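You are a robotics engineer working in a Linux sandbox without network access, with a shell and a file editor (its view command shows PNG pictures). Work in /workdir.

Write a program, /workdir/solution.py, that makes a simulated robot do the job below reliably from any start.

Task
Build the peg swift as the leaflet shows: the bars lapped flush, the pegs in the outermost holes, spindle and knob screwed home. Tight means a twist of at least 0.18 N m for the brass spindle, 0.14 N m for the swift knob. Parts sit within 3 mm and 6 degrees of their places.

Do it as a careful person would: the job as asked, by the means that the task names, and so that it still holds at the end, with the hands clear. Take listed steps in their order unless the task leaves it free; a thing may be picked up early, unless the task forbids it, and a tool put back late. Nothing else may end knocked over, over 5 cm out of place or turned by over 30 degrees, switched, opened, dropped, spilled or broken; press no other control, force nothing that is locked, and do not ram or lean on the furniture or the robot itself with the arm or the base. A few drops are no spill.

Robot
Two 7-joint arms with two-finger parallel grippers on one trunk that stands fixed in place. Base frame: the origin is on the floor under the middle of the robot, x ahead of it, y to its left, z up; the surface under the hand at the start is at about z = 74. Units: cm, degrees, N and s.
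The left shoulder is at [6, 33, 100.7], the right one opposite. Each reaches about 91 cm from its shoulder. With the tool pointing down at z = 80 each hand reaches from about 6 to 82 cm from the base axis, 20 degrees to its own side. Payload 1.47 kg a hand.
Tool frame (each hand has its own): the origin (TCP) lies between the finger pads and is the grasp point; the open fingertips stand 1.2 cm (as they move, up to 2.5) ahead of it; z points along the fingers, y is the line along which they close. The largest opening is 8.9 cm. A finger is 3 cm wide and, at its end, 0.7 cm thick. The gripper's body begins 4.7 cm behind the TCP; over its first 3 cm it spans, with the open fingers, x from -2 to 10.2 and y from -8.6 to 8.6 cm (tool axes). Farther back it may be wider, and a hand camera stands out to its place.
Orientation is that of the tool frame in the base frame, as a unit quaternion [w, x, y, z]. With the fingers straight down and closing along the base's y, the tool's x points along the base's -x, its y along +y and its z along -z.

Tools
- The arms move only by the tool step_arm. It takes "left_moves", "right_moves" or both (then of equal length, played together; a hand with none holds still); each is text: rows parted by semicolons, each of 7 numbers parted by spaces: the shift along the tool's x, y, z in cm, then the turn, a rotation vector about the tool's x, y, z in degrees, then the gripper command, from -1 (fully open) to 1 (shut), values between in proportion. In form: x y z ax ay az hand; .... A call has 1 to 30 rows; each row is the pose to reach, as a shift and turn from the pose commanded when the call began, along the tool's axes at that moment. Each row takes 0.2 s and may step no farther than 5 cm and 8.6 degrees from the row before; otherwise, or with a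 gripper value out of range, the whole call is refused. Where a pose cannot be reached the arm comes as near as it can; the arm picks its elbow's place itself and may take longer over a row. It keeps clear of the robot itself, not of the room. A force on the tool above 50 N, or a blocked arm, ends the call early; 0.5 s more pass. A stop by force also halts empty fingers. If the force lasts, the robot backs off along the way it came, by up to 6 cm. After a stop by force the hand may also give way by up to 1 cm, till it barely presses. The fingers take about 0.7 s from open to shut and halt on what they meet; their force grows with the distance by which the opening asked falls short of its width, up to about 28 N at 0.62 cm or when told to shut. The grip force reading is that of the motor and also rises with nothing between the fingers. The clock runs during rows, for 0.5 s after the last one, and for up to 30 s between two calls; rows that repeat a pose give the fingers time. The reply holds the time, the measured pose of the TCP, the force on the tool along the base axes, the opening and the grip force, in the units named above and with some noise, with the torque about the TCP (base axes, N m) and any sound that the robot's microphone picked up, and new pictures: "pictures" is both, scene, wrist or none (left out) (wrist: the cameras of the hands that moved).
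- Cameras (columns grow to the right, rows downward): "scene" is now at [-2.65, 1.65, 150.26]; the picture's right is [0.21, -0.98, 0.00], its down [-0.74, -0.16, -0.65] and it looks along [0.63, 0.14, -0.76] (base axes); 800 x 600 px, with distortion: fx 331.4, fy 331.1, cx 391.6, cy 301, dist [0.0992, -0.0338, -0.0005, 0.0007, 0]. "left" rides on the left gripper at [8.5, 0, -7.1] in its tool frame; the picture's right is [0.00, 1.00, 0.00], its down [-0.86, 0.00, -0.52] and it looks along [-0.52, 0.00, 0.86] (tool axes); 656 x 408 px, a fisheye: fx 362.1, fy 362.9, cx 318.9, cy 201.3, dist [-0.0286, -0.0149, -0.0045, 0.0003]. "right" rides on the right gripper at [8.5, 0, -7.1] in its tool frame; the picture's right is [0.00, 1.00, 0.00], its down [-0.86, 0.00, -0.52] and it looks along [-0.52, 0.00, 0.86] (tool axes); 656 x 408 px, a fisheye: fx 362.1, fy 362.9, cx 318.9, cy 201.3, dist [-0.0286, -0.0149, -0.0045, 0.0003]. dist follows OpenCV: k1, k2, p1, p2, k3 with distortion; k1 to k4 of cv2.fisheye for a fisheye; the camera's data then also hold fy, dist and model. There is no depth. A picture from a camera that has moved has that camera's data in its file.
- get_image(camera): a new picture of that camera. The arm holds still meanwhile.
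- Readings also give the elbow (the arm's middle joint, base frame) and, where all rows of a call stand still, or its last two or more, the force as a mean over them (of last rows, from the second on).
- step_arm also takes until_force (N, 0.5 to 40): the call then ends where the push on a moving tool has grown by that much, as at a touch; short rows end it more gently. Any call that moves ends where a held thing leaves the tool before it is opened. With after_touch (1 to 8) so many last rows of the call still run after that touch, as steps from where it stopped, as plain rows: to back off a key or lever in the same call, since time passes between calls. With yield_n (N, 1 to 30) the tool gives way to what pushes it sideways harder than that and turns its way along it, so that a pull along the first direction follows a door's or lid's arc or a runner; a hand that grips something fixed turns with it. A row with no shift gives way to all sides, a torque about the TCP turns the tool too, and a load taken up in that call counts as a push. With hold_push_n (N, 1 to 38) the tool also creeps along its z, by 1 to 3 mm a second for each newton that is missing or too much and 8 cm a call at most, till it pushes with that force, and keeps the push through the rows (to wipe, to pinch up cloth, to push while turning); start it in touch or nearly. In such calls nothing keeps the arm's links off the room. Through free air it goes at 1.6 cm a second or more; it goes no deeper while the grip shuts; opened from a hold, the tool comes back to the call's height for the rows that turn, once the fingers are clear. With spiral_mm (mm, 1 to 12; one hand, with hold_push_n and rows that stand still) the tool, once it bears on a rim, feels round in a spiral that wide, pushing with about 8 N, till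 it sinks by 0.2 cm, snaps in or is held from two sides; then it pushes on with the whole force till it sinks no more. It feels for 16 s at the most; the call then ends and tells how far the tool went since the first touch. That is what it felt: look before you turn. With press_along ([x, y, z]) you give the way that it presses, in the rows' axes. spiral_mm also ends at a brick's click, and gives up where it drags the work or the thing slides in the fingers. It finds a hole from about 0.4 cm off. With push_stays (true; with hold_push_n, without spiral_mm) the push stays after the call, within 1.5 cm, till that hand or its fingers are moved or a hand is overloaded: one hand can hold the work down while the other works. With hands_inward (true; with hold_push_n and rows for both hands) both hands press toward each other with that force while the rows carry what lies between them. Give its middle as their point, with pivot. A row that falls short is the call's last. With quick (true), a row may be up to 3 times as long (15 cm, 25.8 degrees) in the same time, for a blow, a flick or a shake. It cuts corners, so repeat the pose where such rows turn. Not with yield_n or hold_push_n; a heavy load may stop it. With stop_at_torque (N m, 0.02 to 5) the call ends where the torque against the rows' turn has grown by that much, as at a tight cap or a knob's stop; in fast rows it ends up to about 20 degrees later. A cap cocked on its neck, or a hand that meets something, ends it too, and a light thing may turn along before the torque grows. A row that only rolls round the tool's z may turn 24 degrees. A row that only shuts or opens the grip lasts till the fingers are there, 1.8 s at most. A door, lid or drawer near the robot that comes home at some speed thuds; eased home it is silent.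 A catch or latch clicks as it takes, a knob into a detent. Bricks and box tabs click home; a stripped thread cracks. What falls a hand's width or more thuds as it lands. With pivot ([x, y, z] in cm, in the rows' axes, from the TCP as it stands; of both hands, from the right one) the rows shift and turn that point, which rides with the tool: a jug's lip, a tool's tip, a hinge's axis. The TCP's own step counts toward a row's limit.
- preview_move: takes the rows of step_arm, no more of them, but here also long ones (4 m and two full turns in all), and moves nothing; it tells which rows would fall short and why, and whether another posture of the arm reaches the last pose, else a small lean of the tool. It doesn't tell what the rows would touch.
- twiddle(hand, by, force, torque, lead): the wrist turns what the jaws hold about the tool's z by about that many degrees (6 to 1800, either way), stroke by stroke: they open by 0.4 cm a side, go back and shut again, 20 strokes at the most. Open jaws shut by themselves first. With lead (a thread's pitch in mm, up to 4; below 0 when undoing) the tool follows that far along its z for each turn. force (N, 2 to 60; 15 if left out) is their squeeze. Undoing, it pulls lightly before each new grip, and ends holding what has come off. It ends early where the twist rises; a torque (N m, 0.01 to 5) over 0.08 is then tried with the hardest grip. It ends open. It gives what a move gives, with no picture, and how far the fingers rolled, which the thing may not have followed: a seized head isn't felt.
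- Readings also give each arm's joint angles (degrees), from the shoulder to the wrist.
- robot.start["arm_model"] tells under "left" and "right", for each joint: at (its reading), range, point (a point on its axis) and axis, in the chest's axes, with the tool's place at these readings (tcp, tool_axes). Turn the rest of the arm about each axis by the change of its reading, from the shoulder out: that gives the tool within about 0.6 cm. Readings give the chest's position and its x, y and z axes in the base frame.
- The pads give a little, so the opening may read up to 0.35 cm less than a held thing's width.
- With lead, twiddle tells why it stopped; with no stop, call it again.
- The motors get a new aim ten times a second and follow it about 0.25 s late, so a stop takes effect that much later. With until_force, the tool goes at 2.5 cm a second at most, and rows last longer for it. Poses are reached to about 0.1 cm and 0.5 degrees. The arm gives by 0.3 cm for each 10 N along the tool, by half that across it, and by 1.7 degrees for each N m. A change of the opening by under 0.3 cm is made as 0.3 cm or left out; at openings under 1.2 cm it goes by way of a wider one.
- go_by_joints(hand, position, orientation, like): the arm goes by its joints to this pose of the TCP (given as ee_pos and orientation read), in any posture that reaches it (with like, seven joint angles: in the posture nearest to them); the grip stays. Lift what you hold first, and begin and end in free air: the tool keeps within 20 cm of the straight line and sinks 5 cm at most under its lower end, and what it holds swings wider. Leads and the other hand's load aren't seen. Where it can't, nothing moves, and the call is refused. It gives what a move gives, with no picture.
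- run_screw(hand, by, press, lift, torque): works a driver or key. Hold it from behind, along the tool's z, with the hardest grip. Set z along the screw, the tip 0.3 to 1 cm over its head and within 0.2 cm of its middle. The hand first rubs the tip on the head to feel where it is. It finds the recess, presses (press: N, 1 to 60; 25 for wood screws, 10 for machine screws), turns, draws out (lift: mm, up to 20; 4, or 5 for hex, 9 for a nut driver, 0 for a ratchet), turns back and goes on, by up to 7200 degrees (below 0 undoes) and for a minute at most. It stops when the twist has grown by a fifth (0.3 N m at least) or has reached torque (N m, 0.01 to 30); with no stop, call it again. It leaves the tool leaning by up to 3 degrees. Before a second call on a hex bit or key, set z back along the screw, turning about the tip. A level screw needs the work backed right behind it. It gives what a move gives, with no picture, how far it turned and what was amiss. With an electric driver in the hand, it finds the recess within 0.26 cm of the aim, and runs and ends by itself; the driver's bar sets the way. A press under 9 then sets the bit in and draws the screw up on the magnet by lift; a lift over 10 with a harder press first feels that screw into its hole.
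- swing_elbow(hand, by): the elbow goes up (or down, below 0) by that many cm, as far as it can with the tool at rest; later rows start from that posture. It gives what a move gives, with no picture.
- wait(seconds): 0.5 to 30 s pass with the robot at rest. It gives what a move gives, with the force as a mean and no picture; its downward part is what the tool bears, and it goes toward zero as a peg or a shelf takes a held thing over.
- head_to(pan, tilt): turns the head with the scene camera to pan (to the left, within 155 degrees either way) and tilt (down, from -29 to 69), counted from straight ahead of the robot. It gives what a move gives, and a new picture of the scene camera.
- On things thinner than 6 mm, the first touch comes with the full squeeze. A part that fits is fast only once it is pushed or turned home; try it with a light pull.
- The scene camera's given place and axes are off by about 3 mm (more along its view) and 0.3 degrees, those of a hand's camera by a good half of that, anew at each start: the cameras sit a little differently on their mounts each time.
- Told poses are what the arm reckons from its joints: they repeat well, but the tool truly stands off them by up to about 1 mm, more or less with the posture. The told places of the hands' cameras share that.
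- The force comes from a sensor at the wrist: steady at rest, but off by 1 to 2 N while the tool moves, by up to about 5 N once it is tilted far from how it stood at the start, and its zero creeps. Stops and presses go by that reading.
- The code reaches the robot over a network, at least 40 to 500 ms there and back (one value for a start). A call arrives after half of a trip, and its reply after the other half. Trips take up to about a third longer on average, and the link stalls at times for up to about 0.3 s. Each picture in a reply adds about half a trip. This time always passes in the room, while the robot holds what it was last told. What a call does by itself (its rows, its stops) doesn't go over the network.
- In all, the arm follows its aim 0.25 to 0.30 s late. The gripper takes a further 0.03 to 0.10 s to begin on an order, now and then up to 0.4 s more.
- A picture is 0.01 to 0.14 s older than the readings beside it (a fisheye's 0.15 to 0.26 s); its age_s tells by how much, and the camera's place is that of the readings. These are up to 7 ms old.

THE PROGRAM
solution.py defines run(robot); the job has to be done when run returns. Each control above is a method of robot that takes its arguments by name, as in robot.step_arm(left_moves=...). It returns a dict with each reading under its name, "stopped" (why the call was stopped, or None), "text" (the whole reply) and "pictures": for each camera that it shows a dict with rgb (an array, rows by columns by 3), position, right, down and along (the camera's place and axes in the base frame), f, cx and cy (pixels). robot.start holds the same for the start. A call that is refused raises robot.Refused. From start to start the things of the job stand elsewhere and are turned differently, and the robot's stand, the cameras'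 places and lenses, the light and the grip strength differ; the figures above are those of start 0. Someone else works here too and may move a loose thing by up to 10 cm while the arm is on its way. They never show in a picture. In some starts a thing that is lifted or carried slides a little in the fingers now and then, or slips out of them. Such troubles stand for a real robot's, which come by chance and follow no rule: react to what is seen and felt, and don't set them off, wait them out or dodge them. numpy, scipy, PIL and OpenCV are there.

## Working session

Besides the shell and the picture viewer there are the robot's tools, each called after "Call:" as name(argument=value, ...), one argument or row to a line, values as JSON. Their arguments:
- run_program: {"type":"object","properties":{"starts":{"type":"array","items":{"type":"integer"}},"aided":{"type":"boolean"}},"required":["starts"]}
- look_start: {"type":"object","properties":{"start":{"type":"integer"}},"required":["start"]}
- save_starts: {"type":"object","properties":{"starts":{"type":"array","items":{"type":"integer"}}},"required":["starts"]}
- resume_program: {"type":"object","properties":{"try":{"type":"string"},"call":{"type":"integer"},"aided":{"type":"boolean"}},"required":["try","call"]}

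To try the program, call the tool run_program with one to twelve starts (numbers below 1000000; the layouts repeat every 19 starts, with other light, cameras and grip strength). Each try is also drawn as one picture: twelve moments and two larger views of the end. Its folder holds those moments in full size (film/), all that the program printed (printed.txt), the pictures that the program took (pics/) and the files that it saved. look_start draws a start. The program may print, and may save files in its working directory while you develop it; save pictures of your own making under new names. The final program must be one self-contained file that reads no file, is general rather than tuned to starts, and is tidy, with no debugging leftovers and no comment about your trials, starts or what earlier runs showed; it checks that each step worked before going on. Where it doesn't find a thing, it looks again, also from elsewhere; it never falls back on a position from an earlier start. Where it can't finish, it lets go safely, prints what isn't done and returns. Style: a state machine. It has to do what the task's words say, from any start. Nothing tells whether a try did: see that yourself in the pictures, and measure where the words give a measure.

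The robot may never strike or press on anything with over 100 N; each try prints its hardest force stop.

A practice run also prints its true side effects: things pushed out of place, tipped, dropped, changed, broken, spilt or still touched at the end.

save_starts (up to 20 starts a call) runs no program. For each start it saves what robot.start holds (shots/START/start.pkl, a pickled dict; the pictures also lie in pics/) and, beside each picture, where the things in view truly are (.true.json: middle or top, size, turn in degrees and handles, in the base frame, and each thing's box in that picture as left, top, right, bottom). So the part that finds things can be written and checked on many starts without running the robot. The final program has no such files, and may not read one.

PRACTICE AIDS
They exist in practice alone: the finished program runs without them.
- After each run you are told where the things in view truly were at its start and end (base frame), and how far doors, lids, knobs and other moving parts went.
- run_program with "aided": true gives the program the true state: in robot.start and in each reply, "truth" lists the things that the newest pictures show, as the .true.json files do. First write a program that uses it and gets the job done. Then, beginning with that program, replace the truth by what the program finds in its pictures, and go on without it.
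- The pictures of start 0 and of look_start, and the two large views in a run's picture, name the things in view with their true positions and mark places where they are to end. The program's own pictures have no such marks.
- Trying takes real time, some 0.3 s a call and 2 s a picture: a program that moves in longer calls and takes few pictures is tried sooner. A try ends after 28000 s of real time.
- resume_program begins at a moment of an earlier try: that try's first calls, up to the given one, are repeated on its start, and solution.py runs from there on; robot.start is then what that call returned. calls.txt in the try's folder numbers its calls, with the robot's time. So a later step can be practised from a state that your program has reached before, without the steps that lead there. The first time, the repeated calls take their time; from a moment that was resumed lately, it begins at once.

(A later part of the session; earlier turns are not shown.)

```bash
cd /workdir; cat dev/src/60_skills.py
```

```text
# ---------------------------------------------------------------- seeing

def level_fit(pictures, outline, pose, spread=(1.0, 1.0, 0.01, 3.0), reaches=(8, 4, 2, 2)):
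    """Fits a shift and a turn about the vertical. Returns the pose and the share of the outline that shows."""
    def posed(values):
        return pose.shifted(values[:3]).turned(values[3])

    values, share = fit(pictures, outline, posed, spread, reaches)
    return posed(values), share


def free_fit(pictures, outline, frame, pose, spread):
    """Fits shifts along a frame's axes and turns about them. Returns the pose in that frame and the share."""
    def posed(values):
        return Pose(values[:3], from_rotvec(values[3:])) @ pose

    for _ in range(3):
        values, share = fit(pictures, outline, lambda values: frame @ posed(values), spread)
        pose = posed(values)
        if np.abs(values / spread).max() < 3.5:
            break
    return pose, share


def find_near(picture, outline, pose, turns, distance=2.1):
    """Like level_fit, for a pose that is known only to within a distance and some turns."""
    steps = spaced(-distance, distance, 0.3)
    return level_fit([picture], outline, search([picture], outline, map(pose.turned, turns), lattice(steps, steps, (0,)), 0.25))


def lapped(bars):
    """The outline of one bar, or of two lapped ones, in the frame of the lower."""
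    def outline(eye):
        return np.concatenate([placed(bar.shape.outline if bar is bars[-1] else bar.shape.sides,
                                      bars[0].pose.inverse() @ bar.pose, eye) for bar in bars])
    return outline


class Sight:
    """Keeps the bench up to date from the cameras' pictures."""

    LEAST_SHARE = 0.35

    def __init__(self, rig, bench, hands):
        self.rig, self.bench, self.hands = rig, bench, hands
        self.scene_offset = np.zeros(3)

    def scene(self, pan, tilt):
        picture = Picture(self.rig.call("head_to", pan=pan, tilt=tilt)["pictures"]["scene"])
        picture.camera = picture.told.shifted(self.scene_offset)
        return picture.without([hand.pose.to_parent(corners(box + [[-1.5], [1.5]]))
                                for hand in self.hands for box in (*BODY_BOXES, *finger_boxes(hand.opening))])

    def mount(self, pictures, bar):
        """How a hand camera truly sits, from pictures of a bar with the hand turned all round."""
        pose, _ = find_near(pictures[0], bar.shape.outline, bar.pose, bar.shape.turns)

        def posed(values):
            for picture in pictures:
                picture.remount(values[3:])
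            return pose.shifted(values[0] * AHEAD + values[1] * LEFT).turned(values[2])

        values, share = fit(pictures, bar.shape.outline, posed, (1, 1, 3) + (0.2,) * 6, (16, 8, 4, 2, 2))
        if share < 0.6:
            raise Setback("the pictures of a hand camera do not agree")
        found = posed(values)
        self.scene_offset += found.at - bar.pose.at
        self.bench.shift_all(found.at - bar.pose.at)
        return values[3:]

    def uncovered(self, picture, things, level):
        """The picture without the other parts, as far as they stand above a level."""
        others = [part.points for part in self.bench.known(*things, self.bench.rack, self.bench.leaflet)]
        return picture.without([points[points[:, 2] > level] for points in others])

    def locate(self, picture, thing, grip):
        """Finds a loose thing near the place where it was last seen, and with it the bars beside the grip."""
        pose, share = find_near(picture, thing.shape.outline, thing.pose, thing.shape.turns)
        if share < self.LEAST_SHARE:
            raise Setback(f"the {thing.name} is not where it was")
        thing.pose = pose
        for bar in self.bench.known(thing):
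            if isinstance(bar.shape, Bar) and not bar.built and flat_distance(bar.points, grip).min() < 7:
                pose, share = find_near(picture, bar.shape.outline, bar.pose, bar.shape.turns, 1.2)
                bar.pose = pose if share > 0.6 else bar.pose

    def find_stray(self, pictures, thing, guess):
        """The pose of a thing that lies in any way near a guess, on the table or on other things, or None."""
        shape, steps = thing.shape, spaced(-9, 9, 0.45)
        twins = [other.points for other in self.bench.known(thing) if other.shape.tint == shape.tint]
        pictures = [picture.without(twins) for picture in pictures]
        poses = [lie.shifted(at_height(guess.at, self.bench.table_z + level))
                 for lie in shape.lies(guess.yaw) for level in spaced(0, 9, 1.2)]
        start = search(pictures, shape.outline, poses, lattice(steps, steps, (0,)), 0.3, 60)
        pictures = [self.uncovered(picture, [thing], start.to_parent(shape.skin)[:, 2].max() + 1) for picture in pictures]
        correction, share = free_fit(pictures, shape.outline, start, ORIGIN, (0.5, 0.5, 0.5, 5, 5, 5))
        return start @ correction if share > 0.5 else None

    def locate_bars(self, picture, bars):
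        """Where the lower of some lapped bars of the swift now is."""
        old, outline = bars[0].pose, lapped(bars)
        picture = self.uncovered(picture, bars, old.at[2] + bars[0].shape.top + 0.3)
        pose, share = max(level_fit([picture], outline, old), find_near(picture, outline, old, range(-44, 45, 2)),
                          key=lambda found: found[1])
        if share < self.LEAST_SHARE:
            raise Setback("the swift is not where it was")
        return pose

    def locate_feet(self, picture):
        feet = [foot for foot in self.bench.feet if foot.built]
        self.bench.move_swift(self.locate_bars(picture, feet) @ self.bench.site.inverse())

    def locate_swift(self, picture):
        """Finds the swift by its topmost bars."""
        arms = [arm for arm in self.bench.arms if arm.built]
        if arms:
            pose = self.locate_bars(picture, arms)
            self.bench.move_swift(Pose(at_height(pose.at - arms[0].pose.at, 0)))
            self.bench.turn_rotor(wrap(pose.yaw - arms[0].pose.yaw))
        elif self.bench.lower_foot.built:
            self.locate_feet(picture)

    def is_seated(self, picture, thing):
        """Whether a part of the swift shows at the height at which it is thought to be."""
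        try:
            self.locate_swift(picture)
        except Setback:
            return False
        picture = self.uncovered(picture, [thing], thing.points[:, 2].max() + 0.3)
        start = search([picture], thing.shape.outline, [thing.pose], lattice((0,), (0,), spaced(-0.4, 2.4, 0.1)), 0.15)
        pose, share = level_fit([picture], thing.shape.outline, start, (0.04, 0.04, 0.5, 1.0), (4, 2, 2))
        return share > self.LEAST_SHARE and -0.45 < pose.at[2] - thing.pose.at[2] < 0.35

    @staticmethod
    def in_hand(picture, tool, shape, held):
        """A load's pose in the hand, allowing for a slide between the pads."""
        def refit(start, handicap):
            pose, share = free_fit([picture], shape.outline, tool, start, (0.15, 0.15, 0.06, 0.3, 0.7, 1.0))
            return pose, share - handicap

        found = [(held, Sight.LEAST_SHARE), refit(held, 0.0)]
        if found[-1][1] < 0.8:
            slides = lattice((-0.5, 0, 0.5), (0,), (0, 0.4, 0.8, 1.4))
            found += [refit(held.rotated(turn(LEFT, pitch), 1.5 * UP).shifted(slide),
                            0.08 * (1 + np.linalg.norm(slide) + abs(pitch) / 7))
                      for slide in slides for pitch in (-7, 0, 7)]
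        return max(found, key=lambda entry: entry[1])[0]


# ---------------------------------------------------------------- handling the parts

@dataclasses.dataclass
class Load:
    """A thing in a hand, with its pose there and the way it came."""

    hand: Hand
    thing: Thing
    held: Pose
    route: list

    @property
    def pose(self):
        return self.hand.pose @ self.held


class Thread(typing.NamedTuple):
    """How a part is screwed home: the twist that is tight, the TCP's height over the table and the downward push."""

    twist: float
    grip_height: float
    push: float


class Builder:
    """The skills that the steps are made of."""

    def __init__(self, robot):
        self.rig = Rig(robot)
        self.left, self.right = self.hands = [Hand(self.rig, name) for name in ("left", "right")]
        self.bench = Bench(table_z=74.0)
        self.sight = Sight(self.rig, self.bench, self.hands)
        self.planner = Planner(self.bench, self.hands)
        self.load = None

    # -- moving the empty hands

    def park(self, *hands):
        for hand in hands:
            hand.rise(self.planner.free_air)
            hand.swing_to(hand.PARKED)

    def approach(self, hand, pose):
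        """Brings an empty hand to a pose, by way of free air unless it is nearly there."""
        way = self.planner.way_down(hand, pose)
        if way is None:
            raise Setback(f"the {hand.name} hand can't reach {pose.at.round()}")
        joints, poses = way
        if np.linalg.norm(hand.pose.at - pose.at) < 4 and abs(hand.joints[6] - joints[6]) < 40:
            hand.move(pose)
        else:
            hand.rise(self.planner.free_air)
            hand.swing_to(joints)
            hand.follow(poses)

    def nearest_hand(self, place):
        return min(self.hands, key=lambda hand: flat_distance(hand.chain.shoulder, place))

    def upright(self, hand, place, height, turned=0.0):
        """The hand pointing down at a height over the table, its wrist turned so far from the middle of its range."""
        return Pose(at_height(place, self.bench.table_z + height), tool_axes(bearing(hand.chain.shoulder - place) + turned))

    # -- looking round

    def survey(self):
        """Finds all things with the scene camera; the hand cameras look for what it misses."""
        bench = self.bench
        self.park(*self.hands)
        bench.survey(self.sight.scene(8, 48))
        for thing in bench.things:
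            if thing.astray and not (thing.pose and self.examine(thing, thing.pose)):
                self.examine(thing, thing.last_pose)
        hints = [thing.last_pose.at for thing in bench.missing() if thing.last_pose]
        for place in [*hints, *lattice((52, 76), (-40, -12, 16, 44), (0,))]:
            missing = bench.missing()
            if missing:
                picture, = self.look_round(self.nearest_hand(place), place, 25.0, (0,))
                bench.find_missing(TopView(picture, bench.table_z + 1.0))
            for thing in missing:
                if thing.astray and thing.pose:
                    self.examine(thing, thing.pose)

    def look_round(self, hand, place, height, turns):
        """Pictures of a place with the wrist at several turns."""
        views = [hand.chain.raised(self.upright(hand, place, height, turned), 0) for turned in turns]
        hand.open_to(hand.WIDEST)
        self.approach(hand, views[0])
        pictures = []
        for view in views:
            hand.move(view)
            pictures.append(hand.look())
        self.park(hand)
        return pictures

    def examine(self, thing, guess):
        """Finds how a stray thing lies near a guess. Returns whether it is there."""
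        pictures = self.look_round(self.nearest_hand(guess.at), guess.at, 21.0, (-65, 65))
        pose = thing.pose = self.sight.find_stray(pictures, thing, guess)
        if pose is None:
            return False
        origin = (pose @ thing.shape.resting.inverse()).at
        for floor in (origin[2], self.bench.table_z):
            level = Pose.level(at_height(origin, floor), pose.yaw) @ thing.shape.resting
            if np.abs(level.to_parent(thing.shape.skin) - thing.points).max() < 0.5:
                thing.pose, thing.astray = level, floor != self.bench.table_z or thing in self.bench.pegs
        return True

    def touch_table(self):
        """Measures the table's height with a light touch on a bare spot."""
        bench = self.bench
        spots = lattice(np.arange(46, 66, 2.0), np.arange(-40, 41, 2.0), (0,))
        gaps = spatial.KDTree(bench.obstacles()[:, :2]).query(spots[:, :2])[0]
        spot = spots[np.argmax(np.minimum(gaps, 2 * bench.depth_on_table(spots)).clip(max=14) - np.abs(spots[:, 1]) / 20)]
        hand = self.nearest_hand(spot)
        hand.open_to(3.0)
        self.approach(hand, self.upright(hand, spot, 6.0))
        if not hand.feel(-7 * UP, 0.2):
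            raise Setback("the table is not where it should be")
        bench.table_z = hand.pose.at[2] - fingertip(3.0)

    def calibrate_camera(self, hand):
        ends = [(arm, arm.pose.to_parent(end * 14 * AHEAD)) for arm in self.bench.arms if arm.pose for end in (1, -1)]
        if not ends:
            raise Setback("the swift's arms are nowhere to be seen")
        arm, place = min(ends, key=lambda end: flat_distance(end[1], hand.chain.shoulder))
        hand.mount = self.sight.mount(self.look_round(hand, place, 14.0, (-135, -45, 45, 135)), arm)

    # -- taking, carrying and setting down

    def take(self, thing, plan):
        """Takes a thing as plan(thing) says, planning anew after a close look. Returns the transfer."""
        hand = None
        for close_look in (True, False):
            transfer = plan(thing)
            if transfer is None:
                raise Setback(f"there is no way to take the {thing.name}")
            if hand not in (None, transfer.hand):
                self.park(hand)
            hand, tool = transfer.hand, thing.pose @ transfer.grasp.tool
            hand.open_to(transfer.opening)
            self.approach(hand, self.planner.hover(hand, tool))
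            if close_look:
                self.sight.locate(hand.look(), thing, tool.at)
        hand.servo(tool.shifted(2.5 * UP))
        if hand.feel(-2.5 * UP, 0.3, force=4.0):
            raise Setback(f"the fingers met something at the {thing.name}")
        hand.servo(tool, tolerance=0.08)
        hand.open_to(0)
        if not hand.holds(thing.shape.width):
            raise Setback(f"the fingers missed the {thing.name}")
        held = transfer.grasp.held.shifted(hand.pose.to_local(tool.at) * (1, 0, 1))
        self.load = Load(hand, thing, held, [hand.pose] + transfer.route)
        return transfer

    def carry(self):
        hand, route = self.load.hand, self.load.route
        try:
            hand.move(hand.pose.shifted(2.5 * UP), step=0.6)
            hand.follow(route[2:])
        finally:
            self.check_grip()

    def check_grip(self):
        if not self.load.hand.holds(self.load.thing.shape.width):
            raise Setback(f"the {self.load.thing.name} has slipped out")

    def check_load(self):
        """Takes a picture and finds the load in it. Returns the picture."""
        load = self.load
        self.check_grip()
        picture = load.hand.look()
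        load.held = self.sight.in_hand(picture, load.hand.pose, load.thing.shape, load.held)
        load.thing.pose = load.pose
        return picture

    def let_go(self):
        load, self.load = self.load, None
        load.thing.pose = load.pose
        load.hand.open_to(load.thing.shape.width + 2 * FINGER_GAPS[1])
        load.hand.move(load.hand.pose @ Pose(-4 * UP), step=1.0)

    def set_down(self, pose):
        """Lowers the load to a resting pose on the table and lets go."""
        load = self.load
        load.hand.servo((pose @ load.held.inverse()).shifted(3 * UP))
        load.hand.feel(-4 * UP, 0.15)
        if load.pose.at[2] > pose.at[2] + 0.4:
            raise Setback(f"something lies under the {load.thing.name}")
        self.let_go()
        load.thing.pose = pose

    def put_aside(self, thing):
        """Moves a loose thing to a free place from which it can be built in. Returns whether there is one."""
        if self.planner.aside(thing) is None:
            return False
        transfer = self.take(thing, self.planner.aside)
        self.carry()
        self.check_load()
        self.set_down(transfer.goal)
        return True

    def put_back(self):
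        """Takes the load back the way it came."""
        load = self.load
        hand = load.hand
        nearest = np.argmin([np.linalg.norm(pose.at - hand.pose.at) for pose in load.route[1:]]) + 1
        hand.play(between(hand.pose, hand.pose.shifted(max(load.route[nearest].at[2] - hand.pose.at[2], 0) * UP), 1.0))
        hand.follow(load.route[nearest:0:-1])
        hand.servo(load.route[0].shifted(2 * UP))
        hand.feel(-2.5 * UP)
        self.let_go()

    def recover(self):
        """Leaves both hands empty, and clear of the things."""
        load = self.load
        if load:
            load.thing.pose, load.thing.astray = load.pose, True
        if load and load.hand.holds(load.thing.shape.width):
            try:
                self.put_back()
            except Setback:
                if load.hand.holds(load.thing.shape.width):
                    load.hand.feel(-20 * UP, 0.4)
                load.thing.pose = load.pose
        self.load = None
        for hand in self.hands:
            if hand.asked_opening == 0:
                hand.open_to(min(hand.opening + 1.2, hand.WIDEST))
        self.park(*self.hands)

    # -- building

    def aim(self, planned, nudge=np.zeros(3)):
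        """Looks at the load and the swift, and brings the load just over its place."""
        load = self.load
        hand, thing = load.hand, load.thing
        self.sight.locate_swift(self.check_load())
        goal = self.planner.nearest_goal(thing, planned.yaw)
        place = goal.shifted((thing.entry - thing.rest) * UP + nudge) @ load.held.inverse()
        hand.move(place.shifted(UP))
        hand.servo(place, load.held.to_parent(thing.shape.box[0, 2] * UP))

    def back_off(self):
        """Lifts the load off the swift, to where the hand looked at both."""
        load = self.load
        lift = self.bench.table_z + load.thing.entry + 1.0 - load.pose.at[2]
        load.hand.move(load.hand.pose.shifted(lift * UP), step=0.5)
        load.hand.move(load.route[-1])

    def shortfall(self):
        """How far the load is above the height at which it should come to rest."""
        return self.load.pose.at[2] - self.bench.table_z - self.load.thing.rest

    def lower_in(self, planned):
        """Lowers the load into its place on the swift, till it rests there."""
        hand = self.load.hand
        for _ in range(4):
            self.aim(planned)
            for radius in (0.15, 0.22, 0.32, None):
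                touched = hand.feel(-max(self.shortfall() + 0.6, 0.3) * UP)
                self.check_grip()
                if touched and abs(self.shortfall()) < 0.3:
                    return
                if radius is None or self.shortfall() < 0:
                    break
                hand.wiggle(radius)
            self.back_off()
        raise Setback(f"the {self.load.thing.name} does not go into its place")

    def count_in(self, thing):
        """From now on the thing belongs to the swift."""
        thing.pose = self.planner.nearest_goal(thing, thing.pose.yaw)
        thing.built, thing.astray = True, False

    def looks_seated(self, hand, thing):
        """Whether a part shows at its height on the swift, from where the hand is or else from other sides."""
        for turned in (-70, 70):
            if self.sight.is_seated(hand.look(), thing):
                return True
            self.approach(hand, self.upright(hand, thing.pose.at, max(thing.points[:, 2].max() - self.bench.table_z + 4, 13), turned))
        return self.sight.is_seated(hand.look(), thing)

    def start_thread(self):
        """Screws the load on for most of a turn and tries it with a light pull."""
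        hand = self.load.hand
        hand.roll(min(hand.room_to_roll(1), 270), 4, hold_push_n=6)
        hand.play([hand.pose.shifted(0.15 * UP)] * 2)
        if not hand.feel(0.6 * UP, 0.05, force=2.0):
            raise Setback(f"the {self.load.thing.name} has not caught its thread")

    @staticmethod
    def nip_up(hand, zero, thread):
        """Turns on in small steps, pressing the swift to the table. Returns whether the twist is safely enough."""
        twists, lowest = [], hand.pose.at[2] - 0.4
        while (len(twists) < 20 and hand.room_to_roll(1) > -10 and hand.pose.at[2] > lowest
               and (len(twists) < 6 or max(twists) > 0.1)):
            hand.roll(2.5, 2.5, still=3, hold_push_n=thread.push)
            twists.append(hand.reading("moment")[2] - zero)
            excess = np.array(twists) - thread.twist
            if (excess > 0.11).sum() >= 2 or (excess > 0.05).sum() >= 8:
                return True
        return False

    def stroke(self, hand, zero, thread):
        """Turns what the hand grips as far as the wrist allows. Returns whether it has become tight."""
        for _ in range(3):
            if hand.room_to_roll(1) > 20:
                stopped = hand.roll(min(hand.room_to_roll(1), 135), 4.5, hold_push_n=5, stop_at_torque=0.1)
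                if stopped or hand.reading("moment")[2] - zero > 0.12:
                    return self.nip_up(hand, zero, thread)
        return False

    def screw_home(self, thing, thread):
        """Screws a part down, stroke by stroke, till it takes more than the needed twist."""
        bench = self.bench
        hand, opening = self.nearest_hand(bench.site.at), thing.shape.width + 1.6
        hand.open_to(opening)
        self.approach(hand, self.upright(hand, bench.site.at, thread.grip_height + 4, 145))
        zero = hand.steady("moment")
        for _ in range(12):
            self.sight.locate_swift(hand.look())
            hand.servo(Pose(at_height(bench.site.at, bench.table_z + thread.grip_height), tool_axes(hand.pose.yaw)), tolerance=0.08)
            hand.open_to(0)
            if not hand.holds(thing.shape.width):
                thing.built, thing.astray = False, True
                raise Setback(f"the fingers missed the {thing.name}")
            tight = self.stroke(hand, zero, thread)
            hand.open_to(opening)
            hand.move(hand.pose.shifted(4 * UP), step=2.0)
            if tight:
                break
            hand.roll(-hand.room_to_roll(-1), 20)
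        else:
            raise Setback(f"the {thing.name} does not get tight")
        thing.pose = Pose(at_height(thing.pose.at, bench.table_z + thing.seat), thing.pose.axes)
        if not self.looks_seated(hand, thing):
            raise Setback(f"the {thing.name} is tight but not home")

    def astride(self, end, height):
        """The left hand's pose over the arm that points to a bearing."""
        return Pose(at_height(self.bench.site.at + 11.0 * heading(end), self.bench.table_z + height), tool_axes(end))

    def look_at_rotor(self):
        self.approach(self.left, self.astride(PEGGING_BEARING + 180, 20.0))
        picture = self.left.look()
        self.sight.locate_swift(picture)
        return picture

    def spin(self, degrees, near):
        """Turns the arms clockwise; the left hand ends holding the one that then points near a bearing."""
        hand = self.left
        end = near + degrees + wrap(self.bench.lower_arm.pose.yaw - near - degrees, 90)
        hand.open_to(LOWER_ARM.width + 1.4)
        self.approach(hand, self.astride(end, 14.0))
        self.sight.locate_swift(hand.look())
        start = end + wrap(self.bench.lower_arm.pose.yaw - end, 90)
        hand.servo(self.astride(start, 12.0))
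        if hand.feel(-3.0 * UP, 0.4, force=5.0):
            raise Setback("the fingers met the swift's arm")
        hand.follow([self.astride(start + share * (end - degrees - start), 9.0)
                     for share in np.linspace(0, 1, 2 + int(abs(degrees) / 3))])
        hand.servo(self.astride(end - degrees, 9.0))
        hand.open_to(0)
        self.bench.turn_rotor(end - degrees - start)
        if not hand.holds(LOWER_ARM.width):
            raise Setback("the fingers missed the swift's arm")

    def release_rotor(self):
        self.left.open_to(LOWER_ARM.width + 1.4)
        self.left.move(self.left.pose.shifted(4 * UP), step=1.0)

    def lift_both(self, left_by, right_by):
        moves = [hand.rows([hand.pose.shifted(by * UP)] * 4, hand.pose) for hand, by in zip(self.hands, (left_by, right_by))]
        self.rig.call("step_arm", **moves[0], **moves[1])

    def push_peg(self):
        """Pushes the peg down while the left hand keeps the arm level. Returns whether it went home."""
        left, right = self.hands
        level, zero = left.pose.at[2], right.steady("contact_force")
        lowered = give = force = 0.0
        for _ in range(20):
            self.lift_both(-give, -0.3 if force < 2 else -0.15)
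            self.check_grip()
            lowered, give = lowered + give, left.pose.at[2] - level
            force, gap = right.reading("mean force")[2] - zero, self.shortfall() + 1.4 * give
            if force > (4 if gap > 1.0 else 17 if gap > 0.15 else 10) or gap < -0.7:
                break
        self.lift_both(lowered, 0.03 * force)
        return gap < 0.5

    def plug_in(self, planned):
        """Sets the peg in its hole; if it lands on the rim, the next tries aim a little to each side."""
        for tries in range(8):
            self.aim(planned, 0.1 * heading(60 * tries) * (tries > 1))
            if self.push_peg():
                return
            self.back_off()
        raise Setback(f"the {self.load.thing.name} does not go into its hole")
```

```bash
cd /workdir; cat dev/src/70_machine.py dev/src/50_plan.py
```

```text
# ---------------------------------------------------------------- the state machine

class State(enum.Enum):
    """The states in their order, each with what it gets done."""

    CALIBRATE = "finding the table and setting up the cameras"
    LOWER_FOOT = "laying down the lower foot"
    UPPER_FOOT = "lapping the upper foot over it"
    SPINDLE = "standing the spindle in the feet"
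    TIGHTEN_SPINDLE = "screwing the spindle home"
    WASHER = "putting on the washer"
    LOWER_ARM = "putting on the lower arm"
    UPPER_ARM = "lapping the upper arm over it"
    KNOB = "starting the knob on its thread"
    TIGHTEN_KNOB = "screwing the knob home"
    PEGS = "setting the pegs in the outermost holes"
    ALIGN = "turning the arms as the leaflet shows them"
    DONE = "done"
    GIVE_UP = "giving up"


class Machine:
    """Each state has an action, which returns True once the state's work is done and checked."""

    MOST_SETBACKS = 6
    MOST_ROUNDS = 24

    def __init__(self, robot):
        self.builder = Builder(robot)
        self.bench, self.planner = bench, _ = self.builder.bench, self.builder.planner
        self.rounds, self.setbacks = collections.Counter(), collections.Counter()
        self.parts = {
            State.LOWER_FOOT: bench.lower_foot,
            State.UPPER_FOOT: bench.upper_foot,
            State.SPINDLE: bench.spindle,
            State.WASHER: bench.washer,
            State.LOWER_ARM: bench.lower_arm,
            State.UPPER_ARM: bench.upper_arm,
            State.KNOB: bench.knob,
        }
        self.actions = {
            State.CALIBRATE: self.calibrate,
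            **{state: functools.partial(self.build_in, part) for state, part in self.parts.items()},
            State.TIGHTEN_SPINDLE: functools.partial(self.tighten, bench.spindle, Thread(0.18, 5.6, 8)),
            State.TIGHTEN_KNOB: functools.partial(self.tighten, bench.knob, Thread(0.14, 11.3, 5)),
            State.PEGS: self.set_peg,
            State.ALIGN: self.align,
        }

    def run(self, state=State.CALIBRATE):
        while state not in (State.DONE, State.GIVE_UP):
            state = self.advance(state)
        self.clear_hands()

    def advance(self, state):
        """Surveys the table, runs a state's action once and returns the state that follows."""
        order = list(State)
        number = order.index(state)
        self.rounds[state] += 1
        try:
            self.builder.survey()
            if self.actions[state]():
                print(f"Done: {state.value}.")
                return order[number + 1]
        except Setback as setback:
            print(f"While {state.value}: {setback}.")
            self.setbacks[state] += 1
            self.clear_hands()
        if self.setbacks[state] >= self.MOST_SETBACKS or self.rounds[state] >= self.MOST_ROUNDS:
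            print("Not done: " + "; ".join(step.value for step in order[number:order.index(State.DONE)]) + ".")
            return State.GIVE_UP
        return next((earlier for earlier in order[:number] if earlier in self.parts and not self.parts[earlier].built), state)

    def clear_hands(self):
        try:
            self.builder.recover()
        except Setback as setback:
            print(f"While clearing the hands: {setback}.")

    def calibrate(self):
        self.builder.touch_table()
        self.builder.survey()
        for hand in self.builder.hands:
            self.builder.calibrate_camera(hand)
        return True

    def made_way(self, thing):
        """Puts aside a part that is astray, in the swift's way or out of easy reach. Returns whether there was one."""
        bench, planner = self.bench, self.planner
        begun = bench.lower_foot.built
        if not begun:
            bench.planned_site = planner.choose_site()
        elif thing is bench.upper_foot and not planner.site_serves():
            bench.lower_foot.built = False
            raise Setback("the lower foot has been moved off its site")
        strays = [part for part in bench.known(thing) if part.astray]
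        intruders = [part for part in planner.in_the_way(bench.site, 0.0 if begun else 1.0) if part is not thing]
        if any(map(self.builder.put_aside, strays + intruders + planner.out_of_reach())):
            return True
        if intruders:
            raise Setback(f"the {intruders[0].name} is in the way")
        return False

    def build_in(self, thing):
        builder = self.builder
        if thing.pose is None:
            raise Setback(f"the {thing.name} is nowhere to be seen")
        if self.planner.is_in_place(thing):
            builder.count_in(thing)
            return True
        if self.made_way(thing) or (self.planner.to_swift(thing) is None and builder.put_aside(thing)):
            return False
        transfer = builder.take(thing, self.planner.to_swift)
        builder.carry()
        builder.lower_in(transfer.goal)
        if thing is self.bench.knob:
            builder.start_thread()
        builder.let_go()
        self.inspect(transfer.hand, thing)
        return True

    def inspect(self, hand, thing):
        self.builder.count_in(thing)
        if not self.builder.looks_seated(hand, thing):
            thing.built, thing.astray = False, True
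            raise Setback(f"the {thing.name} does not sit in its place")

    def tighten(self, thing, thread):
        self.builder.screw_home(thing, thread)
        return True

    def set_peg(self):
        """The left hand turns a free hole to the right hand and holds the arm against its push."""
        builder, bench, planner = self.builder, self.bench, self.planner
        if not bench.free_holes():
            return True
        pegs = sorted((peg for peg in bench.pegs if peg.pose and not peg.built),
                      key=lambda peg: (not peg.astray, flat_distance(peg.pose.at, bench.site.at)))
        if not pegs:
            raise Setback("a peg is nowhere to be seen")
        hindered = pegs[0].astray and planner.to_swift(pegs[0]) is None
        if hindered and builder.put_aside(pegs[0]):
            return False
        builder.look_at_rotor()
        degrees = min((hole - PEGGING_BEARING + 30) % 360 - 30 for hole in bench.free_holes())
        if hindered or degrees > 110:
            builder.spin(30 if hindered else 90, PEGGING_BEARING + 180)
            builder.release_rotor()
            return False
        builder.spin(degrees, PEGGING_BEARING + 180)
        peg = next(filter(planner.to_swift, pegs), None)
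        if peg is None:
            raise Setback("there is no way to take a peg")
        transfer = builder.take(peg, planner.to_swift)
        builder.carry()
        builder.plug_in(transfer.goal)
        builder.let_go()
        builder.release_rotor()
        self.inspect(transfer.hand, peg)
        return not bench.free_holes()

    def align(self):
        builder, bench = self.builder, self.bench
        builder.sight.locate_feet(builder.look_at_rotor())
        degrees = self.planner.left_to_turn(bench.lower_arm.pose.yaw)
        if degrees < 2.5:
            return True
        degrees = min(degrees, 90)
        builder.spin(degrees, PEGGING_BEARING + 225 - degrees / 2)
        builder.release_rotor()
        return False


def run(robot):
    Machine(robot).run()


# ---------------------------------------------------------------- planning

PEGGING_BEARING = -110.0
FINGER_GAPS = (1.0, 0.55)


@dataclasses.dataclass
class Transfer:
    """A way to take a thing and carry it to where the hand looks at its goal."""

    hand: Hand
    grasp: Grasp
    opening: float
    goal: Pose = None
    route: list = None


class Planner:
    """Chooses the site, places to put things aside, grasps and routes."""

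    def __init__(self, bench, hands):
        self.bench, self.hands = bench, hands

    @property
    def free_air(self):
        """The height above which the hands may swing about."""
        return self.bench.table_z + 25.0

    def is_clear(self, poses, opening, obstacles, margin, load=None):
        """Whether the hand, and a load given by its shape and its pose in the hand, keep a margin from obstacles."""
        fingers = finger_boxes(opening)
        tips, body = (np.concatenate([corners(box) for box in boxes]) for boxes in (fingers[:2], BODY_BOXES))
        for tool in poses:
            near = tool.to_local(obstacles[np.linalg.norm(obstacles - tool.at, axis=1) < 34])
            if (box_distance(near, fingers) < margin or box_distance(near, BODY_BOXES) < margin + 0.4
                    or tool.to_parent(body)[:, 2].min() < self.bench.table_z + 0.8
                    or tool.to_parent(tips)[:, 2].min() < self.bench.table_z + 0.05
                    or load and box_distance(load[1].to_local(near), load[0].box[None]) < margin):
                return False
        return True

    # -- the site

    def room(self, thing, points, site):
        """How far points of a loose thing lie from the space that the swift needs before that thing is built in."""
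        bench = self.bench
        x, y, z = np.moveaxis(site.to_local(points), -1, 0)
        from_feet = -crossed(LOWER_FOOT.length, LOWER_FOOT.width)(x, y)
        from_rotor = np.hypot(x, y) - ROTOR_RADIUS
        if thing in (bench.upper_arm, bench.knob) or (thing.astray and thing in bench.pegs):
            return from_rotor.min(-1) - 1.5
        return np.where(z > 5, from_rotor - 0.5, from_feet - 1.5).min(-1)

    def in_the_way(self, site, slack):
        return [thing for thing in self.bench.parts[1:]
                if thing.pose and not thing.built and self.room(thing, thing.points, site) < slack]

    def out_of_reach(self):
        """The loose parts that no hand can take in a way that serves to build them in."""
        return [thing for thing in self.bench.parts if thing.pose and not thing.built
                and not any(self.takes(thing, np.zeros((0, 3)), False, self.hands))]

    def stretch(self, place):
        return max(flat_distance(place, hand.chain.shoulder) for hand in self.hands)

    def leeway(self, site):
        """How much room is to spare between the swift and the table's edge or the things that have to stay."""
        bench = self.bench
        ends = np.concatenate([site.turned(quarter).to_parent(corners(LOWER_FOOT.box)) for quarter in (0, 90)])
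        return min(bench.depth_on_table(ends).min() - 1.5,
                   *(self.room(thing, thing.points, site) - 1 for thing in bench.known(*bench.parts)), math.inf)

    def choose_site(self):
        """The pose for the lower foot, in reach of both hands, for which the fewest parts have to give way."""
        options = []
        for place in lattice(np.arange(46, 72, 1.5), np.arange(-16, 26, 1.5), (self.bench.table_z,)):
            stretch = self.stretch(place)
            for yaw in range(0, 90, 15) if stretch < 68 else ():
                site = Pose.level(place, yaw)
                spare = self.leeway(site)
                if spare > 0:
                    cost = len(self.in_the_way(site, 1.0)) + 0.06 * max(stretch - 61, 0) + 0.1 * max(3 - spare, 0)
                    options.append((cost, site))
        if not options:
            raise Setback("there is no room for the swift")
        return min(options, key=lambda option: option[0])[1]

    def site_serves(self):
        return self.stretch(self.bench.site.at) < 69 and self.leeway(self.bench.site) > -1

    def goals(self, thing):
        """The poses, alike by symmetry, in which a thing may come to rest on the swift."""
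        bench = self.bench
        place, yaws = at_height(bench.site.at, bench.table_z + thing.rest), np.arange(0, 360, 20)
        if thing in bench.pegs:
            end = min(bench.free_holes(), key=lambda hole: abs(wrap(hole - PEGGING_BEARING)))
            place = bench.hole(end)
        elif thing in bench.feet:
            yaws = bench.site.yaw + 90 * bench.feet.index(thing) + np.array([0, 180])
        elif thing in bench.arms:
            lower = bench.lower_arm.pose.yaw if bench.lower_arm.built else self.first_rotor_yaw()
            yaws = lower + 90 * bench.arms.index(thing) + np.array([0, 180])
        return [Pose.level(place, yaw) for yaw in yaws]

    def nearest_goal(self, thing, yaw):
        return min(self.goals(thing), key=lambda goal: abs(wrap(goal.yaw - yaw)))

    def is_in_place(self, thing):
        """Whether a part that is not counted as built in sits on the swift all the same."""
        pose = thing.pose
        return (self.bench.lower_foot.built and flat_distance(pose.at, self.bench.site.at) < 0.6 and pose.axes[2, 2] > 0.99
                and thing.seat - 0.4 < pose.at[2] - self.bench.table_z < thing.rest + 0.35)

    def first_rotor_yaw(self):
        """The lower arm's yaw from which three quarter turns for the pegs leave least to turn at the end."""
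        return min((PEGGING_BEARING, PEGGING_BEARING + 90), key=lambda yaw: self.left_to_turn(yaw - 270))

    def left_to_turn(self, yaw):
        """The clockwise turn that brings the lower arm from a yaw to where the leaflet shows it."""
        return (yaw - self.bench.site.yaw - 45 + 2.5) % 180 - 2.5

    def suits(self, thing, hand, tool):
        """Whether a hand can do the rest of a step from this pose on the swift."""
        if thing is self.bench.knob:
            joints = hand.chain.posture(tool)
            return joints is not None and hand.chain.roll_sign * joints[6] < 0
        if thing in self.bench.pegs:
            inward = -tool.axes[:, 2] @ heading(PEGGING_BEARING)
            return inward > 0.3 or (inward > -0.05 and abs(wrap(tool.yaw - PEGGING_BEARING)) < 75)
        return True

    # -- grasps and routes

    def way_down(self, hand, pose):
        """The joints in free air over a pose and the poses down to it, or None."""
        top = hand.chain.raised(pose, self.free_air)
        joints = hand.chain.posture(top)
        return None if joints is None else (joints, between(top, pose))

    @staticmethod
    def hover(hand, tool):
        """Where the hand looks at a thing before it takes it."""
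        return hand.chain.raised(tool, tool.at[2] + 8.0)

    def takes(self, thing, obstacles, any_way, hands):
        """The ways to take a thing, the best first, each with the arm's joints at the grasp."""
        grasps, options = thing.shape.grasps(thing.pose, any_way), []
        for hand, grasp in itertools.product(hands, grasps):
            tool = thing.pose @ grasp.tool
            spare = hand.chain.spare_reach(tool.shifted(2.5 * UP))
            if spare > 1.0:
                facing = abs(wrap(tool.yaw - bearing(hand.chain.shoulder - tool.at)))
                options += [(grasp.cost + 1.5 * narrow + facing / 120 + 0.2 * max(5 - spare, 0)
                             + flat_distance(tool.at, hand.chain.shoulder) / 30, Transfer(hand, grasp, thing.shape.width + 2 * gap))
                            for narrow, gap in enumerate(FINGER_GAPS)]
        for _, transfer in sorted(options, key=lambda option: option[0]):
            hand, tool = transfer.hand, thing.pose @ transfer.grasp.tool
            hover, above = self.hover(hand, tool), tool.shifted(2.5 * UP)
            last = between(hover, above) + between(above, tool)
            if self.is_clear(last[::-1], transfer.opening, obstacles, 0.4):
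                way = self.way_down(hand, hover)
                if way and self.is_clear(way[1], transfer.opening, obstacles, 1.0):
                    joints = hand.chain.follow(way[1] + last, way[0])
                    if joints is not None:
                        yield transfer, joints

    def route(self, hand, joints, start, stops, load, obstacles):
        """The poses that carry a load from the start to the first of the stops; the arm must reach the others too."""
        chain, lifted = hand.chain, start.shifted(2.5 * UP)
        onward = [pose for pair in itertools.pairwise(stops) for pose in between(*pair)]
        overhead = obstacles[flat_distance(obstacles, self.bench.site.at) > 0.8]
        for winding in (0, 1, -1):
            if abs(wrap(stops[0].yaw - start.yaw) + 360 * winding) > 300:
                continue
            for lift in (6.0, 11.0, 16.0):
                z = max(start.at[2] + lift, stops[0].at[2])
                first, last = chain.raised(start, z), chain.raised(stops[0], z)
                rising = [lifted] + between(lifted, first)
                poses = between(first, last, winding=winding) + between(last, stops[0])
                if lift == 6.0 and chain.follow(rising + poses + onward, joints) is None:
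                    break
                if (self.is_clear(rising, load[0].width, overhead, 0.1, load)
                        and self.is_clear([first] + poses, load[0].width, obstacles, 1.0, load)):
                    if chain.follow(rising + poses + onward, joints) is not None:
                        return rising + poses
                    break
        return None

    @staticmethod
    def viewpoint(hand, thing, place):
        """Where the hand looks at its load and the swift, given its pose with the load in place."""
        ahead, aside, up = thing.shape.view
        left = heading(place.yaw + 90)
        return place.shifted(ahead * heading(place.yaw) + math.copysign(aside, left @ (hand.chain.shoulder - place.at)) * left
                             + (thing.entry - thing.rest + up) * UP)

    def complete(self, thing, transfer, joints, goals, obstacles, aside):
        """The transfer with a goal and a route, or None. aside: the goals are places on the bare table."""
        hand, held = transfer.hand, transfer.grasp.held
        start = thing.pose @ transfer.grasp.tool
        places = [(goal @ held.inverse(), goal) for goal in goals]
        tried = 0
        for place, goal in sorted(places, key=lambda entry: abs(wrap(entry[0].yaw - bearing(hand.chain.shoulder - entry[0].at)))
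                                  + 0.3 * abs(wrap(entry[0].yaw - start.yaw))):
            over = place.shifted((1.5 if aside else thing.entry - thing.rest) * UP)
            stops = [place.shifted(4 * UP) if aside else self.viewpoint(hand, thing, place), over, place]
            if (min(map(hand.chain.spare_reach, stops)) > 1.0 and (aside or self.suits(thing, hand, place))
                    and self.is_clear(stops[1:], thing.shape.width + 2 * FINGER_GAPS[1], obstacles, 0.1)):
                route = self.route(hand, joints, start, stops, (thing.shape, held), obstacles)
                if route:
                    return dataclasses.replace(transfer, goal=goal, route=route)
                tried += 1
                if tried == 10:
                    break
        return None

    def to_swift(self, thing, ignored=()):
        """A transfer that builds a thing in, or None. Pegs are for the right hand, on its own side of the swift."""
        obstacles, goals, hands = self.bench.obstacles(thing, *ignored), self.goals(thing), self.hands
        if thing in self.bench.pegs:
            hands = self.hands[1:] if thing.pose.at[1] < self.bench.site.at[1] - 6 else []
        for transfer, joints in itertools.islice(self.takes(thing, obstacles, False, hands), 10):
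            transfer = self.complete(thing, transfer, joints, goals, obstacles, aside=False)
            if transfer:
                return transfer
        return None

    def free_places(self, thing):
        """Resting poses clear of the swift and of all else, the handiest first and no two nearly alike."""
        bench, shape, options = self.bench, thing.shape, []
        others = spatial.KDTree(bench.obstacles(thing)[:, :2])
        places = lattice(np.arange(42, 82, 2.0), np.arange(-58, 66, 2.0), (0,))
        stretch = np.min([flat_distance(places, hand.chain.shoulder) for hand in self.hands], 0)
        for turned in (0,) if thing in (bench.washer, bench.knob) else range(-165, 181, 15):
            pose = bench.resting(shape, (0, 0), thing.pose.yaw + turned)
            points = places[:, None] + pose.to_parent(shape.skin[::len(shape.skin) // 200 * 10 + 3])
            gaps = others.query(points[..., :2], distance_upper_bound=8)[0].min(1).clip(max=7)
            free = (gaps > 3.5) & (bench.depth_on_table(points).min(1) > shape.roaming) & (self.room(thing, points, bench.site) > 2.5)
            costs = flat_distance(places, thing.pose.at) + abs(turned) / 8 + 3 * (stretch - 60).clip(0) - 2 * gaps
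            options += [(cost, pose.shifted(place)) for cost, place in zip(costs[free], places[free])]
        offered = []
        for _, pose in sorted(options, key=lambda option: option[0]):
            if all(flat_distance(pose.at, other.at) + abs(wrap(pose.yaw - other.yaw)) / 4 > 7 for other in offered):
                offered.append(pose)
                yield pose

    def is_handy(self, thing, pose):
        """Whether a thing could be built in from a pose, once the site is cleared."""
        ignored = self.in_the_way(self.bench.site, 1.0) + [bar for bar in self.bench.feet[:1] if not bar.built]
        old, thing.pose = thing.pose, pose
        try:
            return self.to_swift(thing, ignored=ignored) is not None
        finally:
            thing.pose = old

    def aside(self, thing):
        """A transfer to a free place from which the thing can be built in, or None."""
        obstacles = self.bench.obstacles(thing)
        takes = list(itertools.islice(self.takes(thing, obstacles, True, self.hands), 8))
        for pose in itertools.islice(self.free_places(thing), 40 if takes else 0):
            handy = all(self.is_handy(thing, pose.turned(turned).shifted(0.7 * AHEAD)) for turned in (-5, 5))
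            goals = [pose.turned(yaw) for yaw in range(0, 360, 30)] if thing in (self.bench.washer, self.bench.knob) else [pose]
            for transfer, joints in takes if handy else ():
                transfer = self.complete(thing, transfer, joints, goals, obstacles, aside=True)
                if transfer:
                    return transfer
        return None
```

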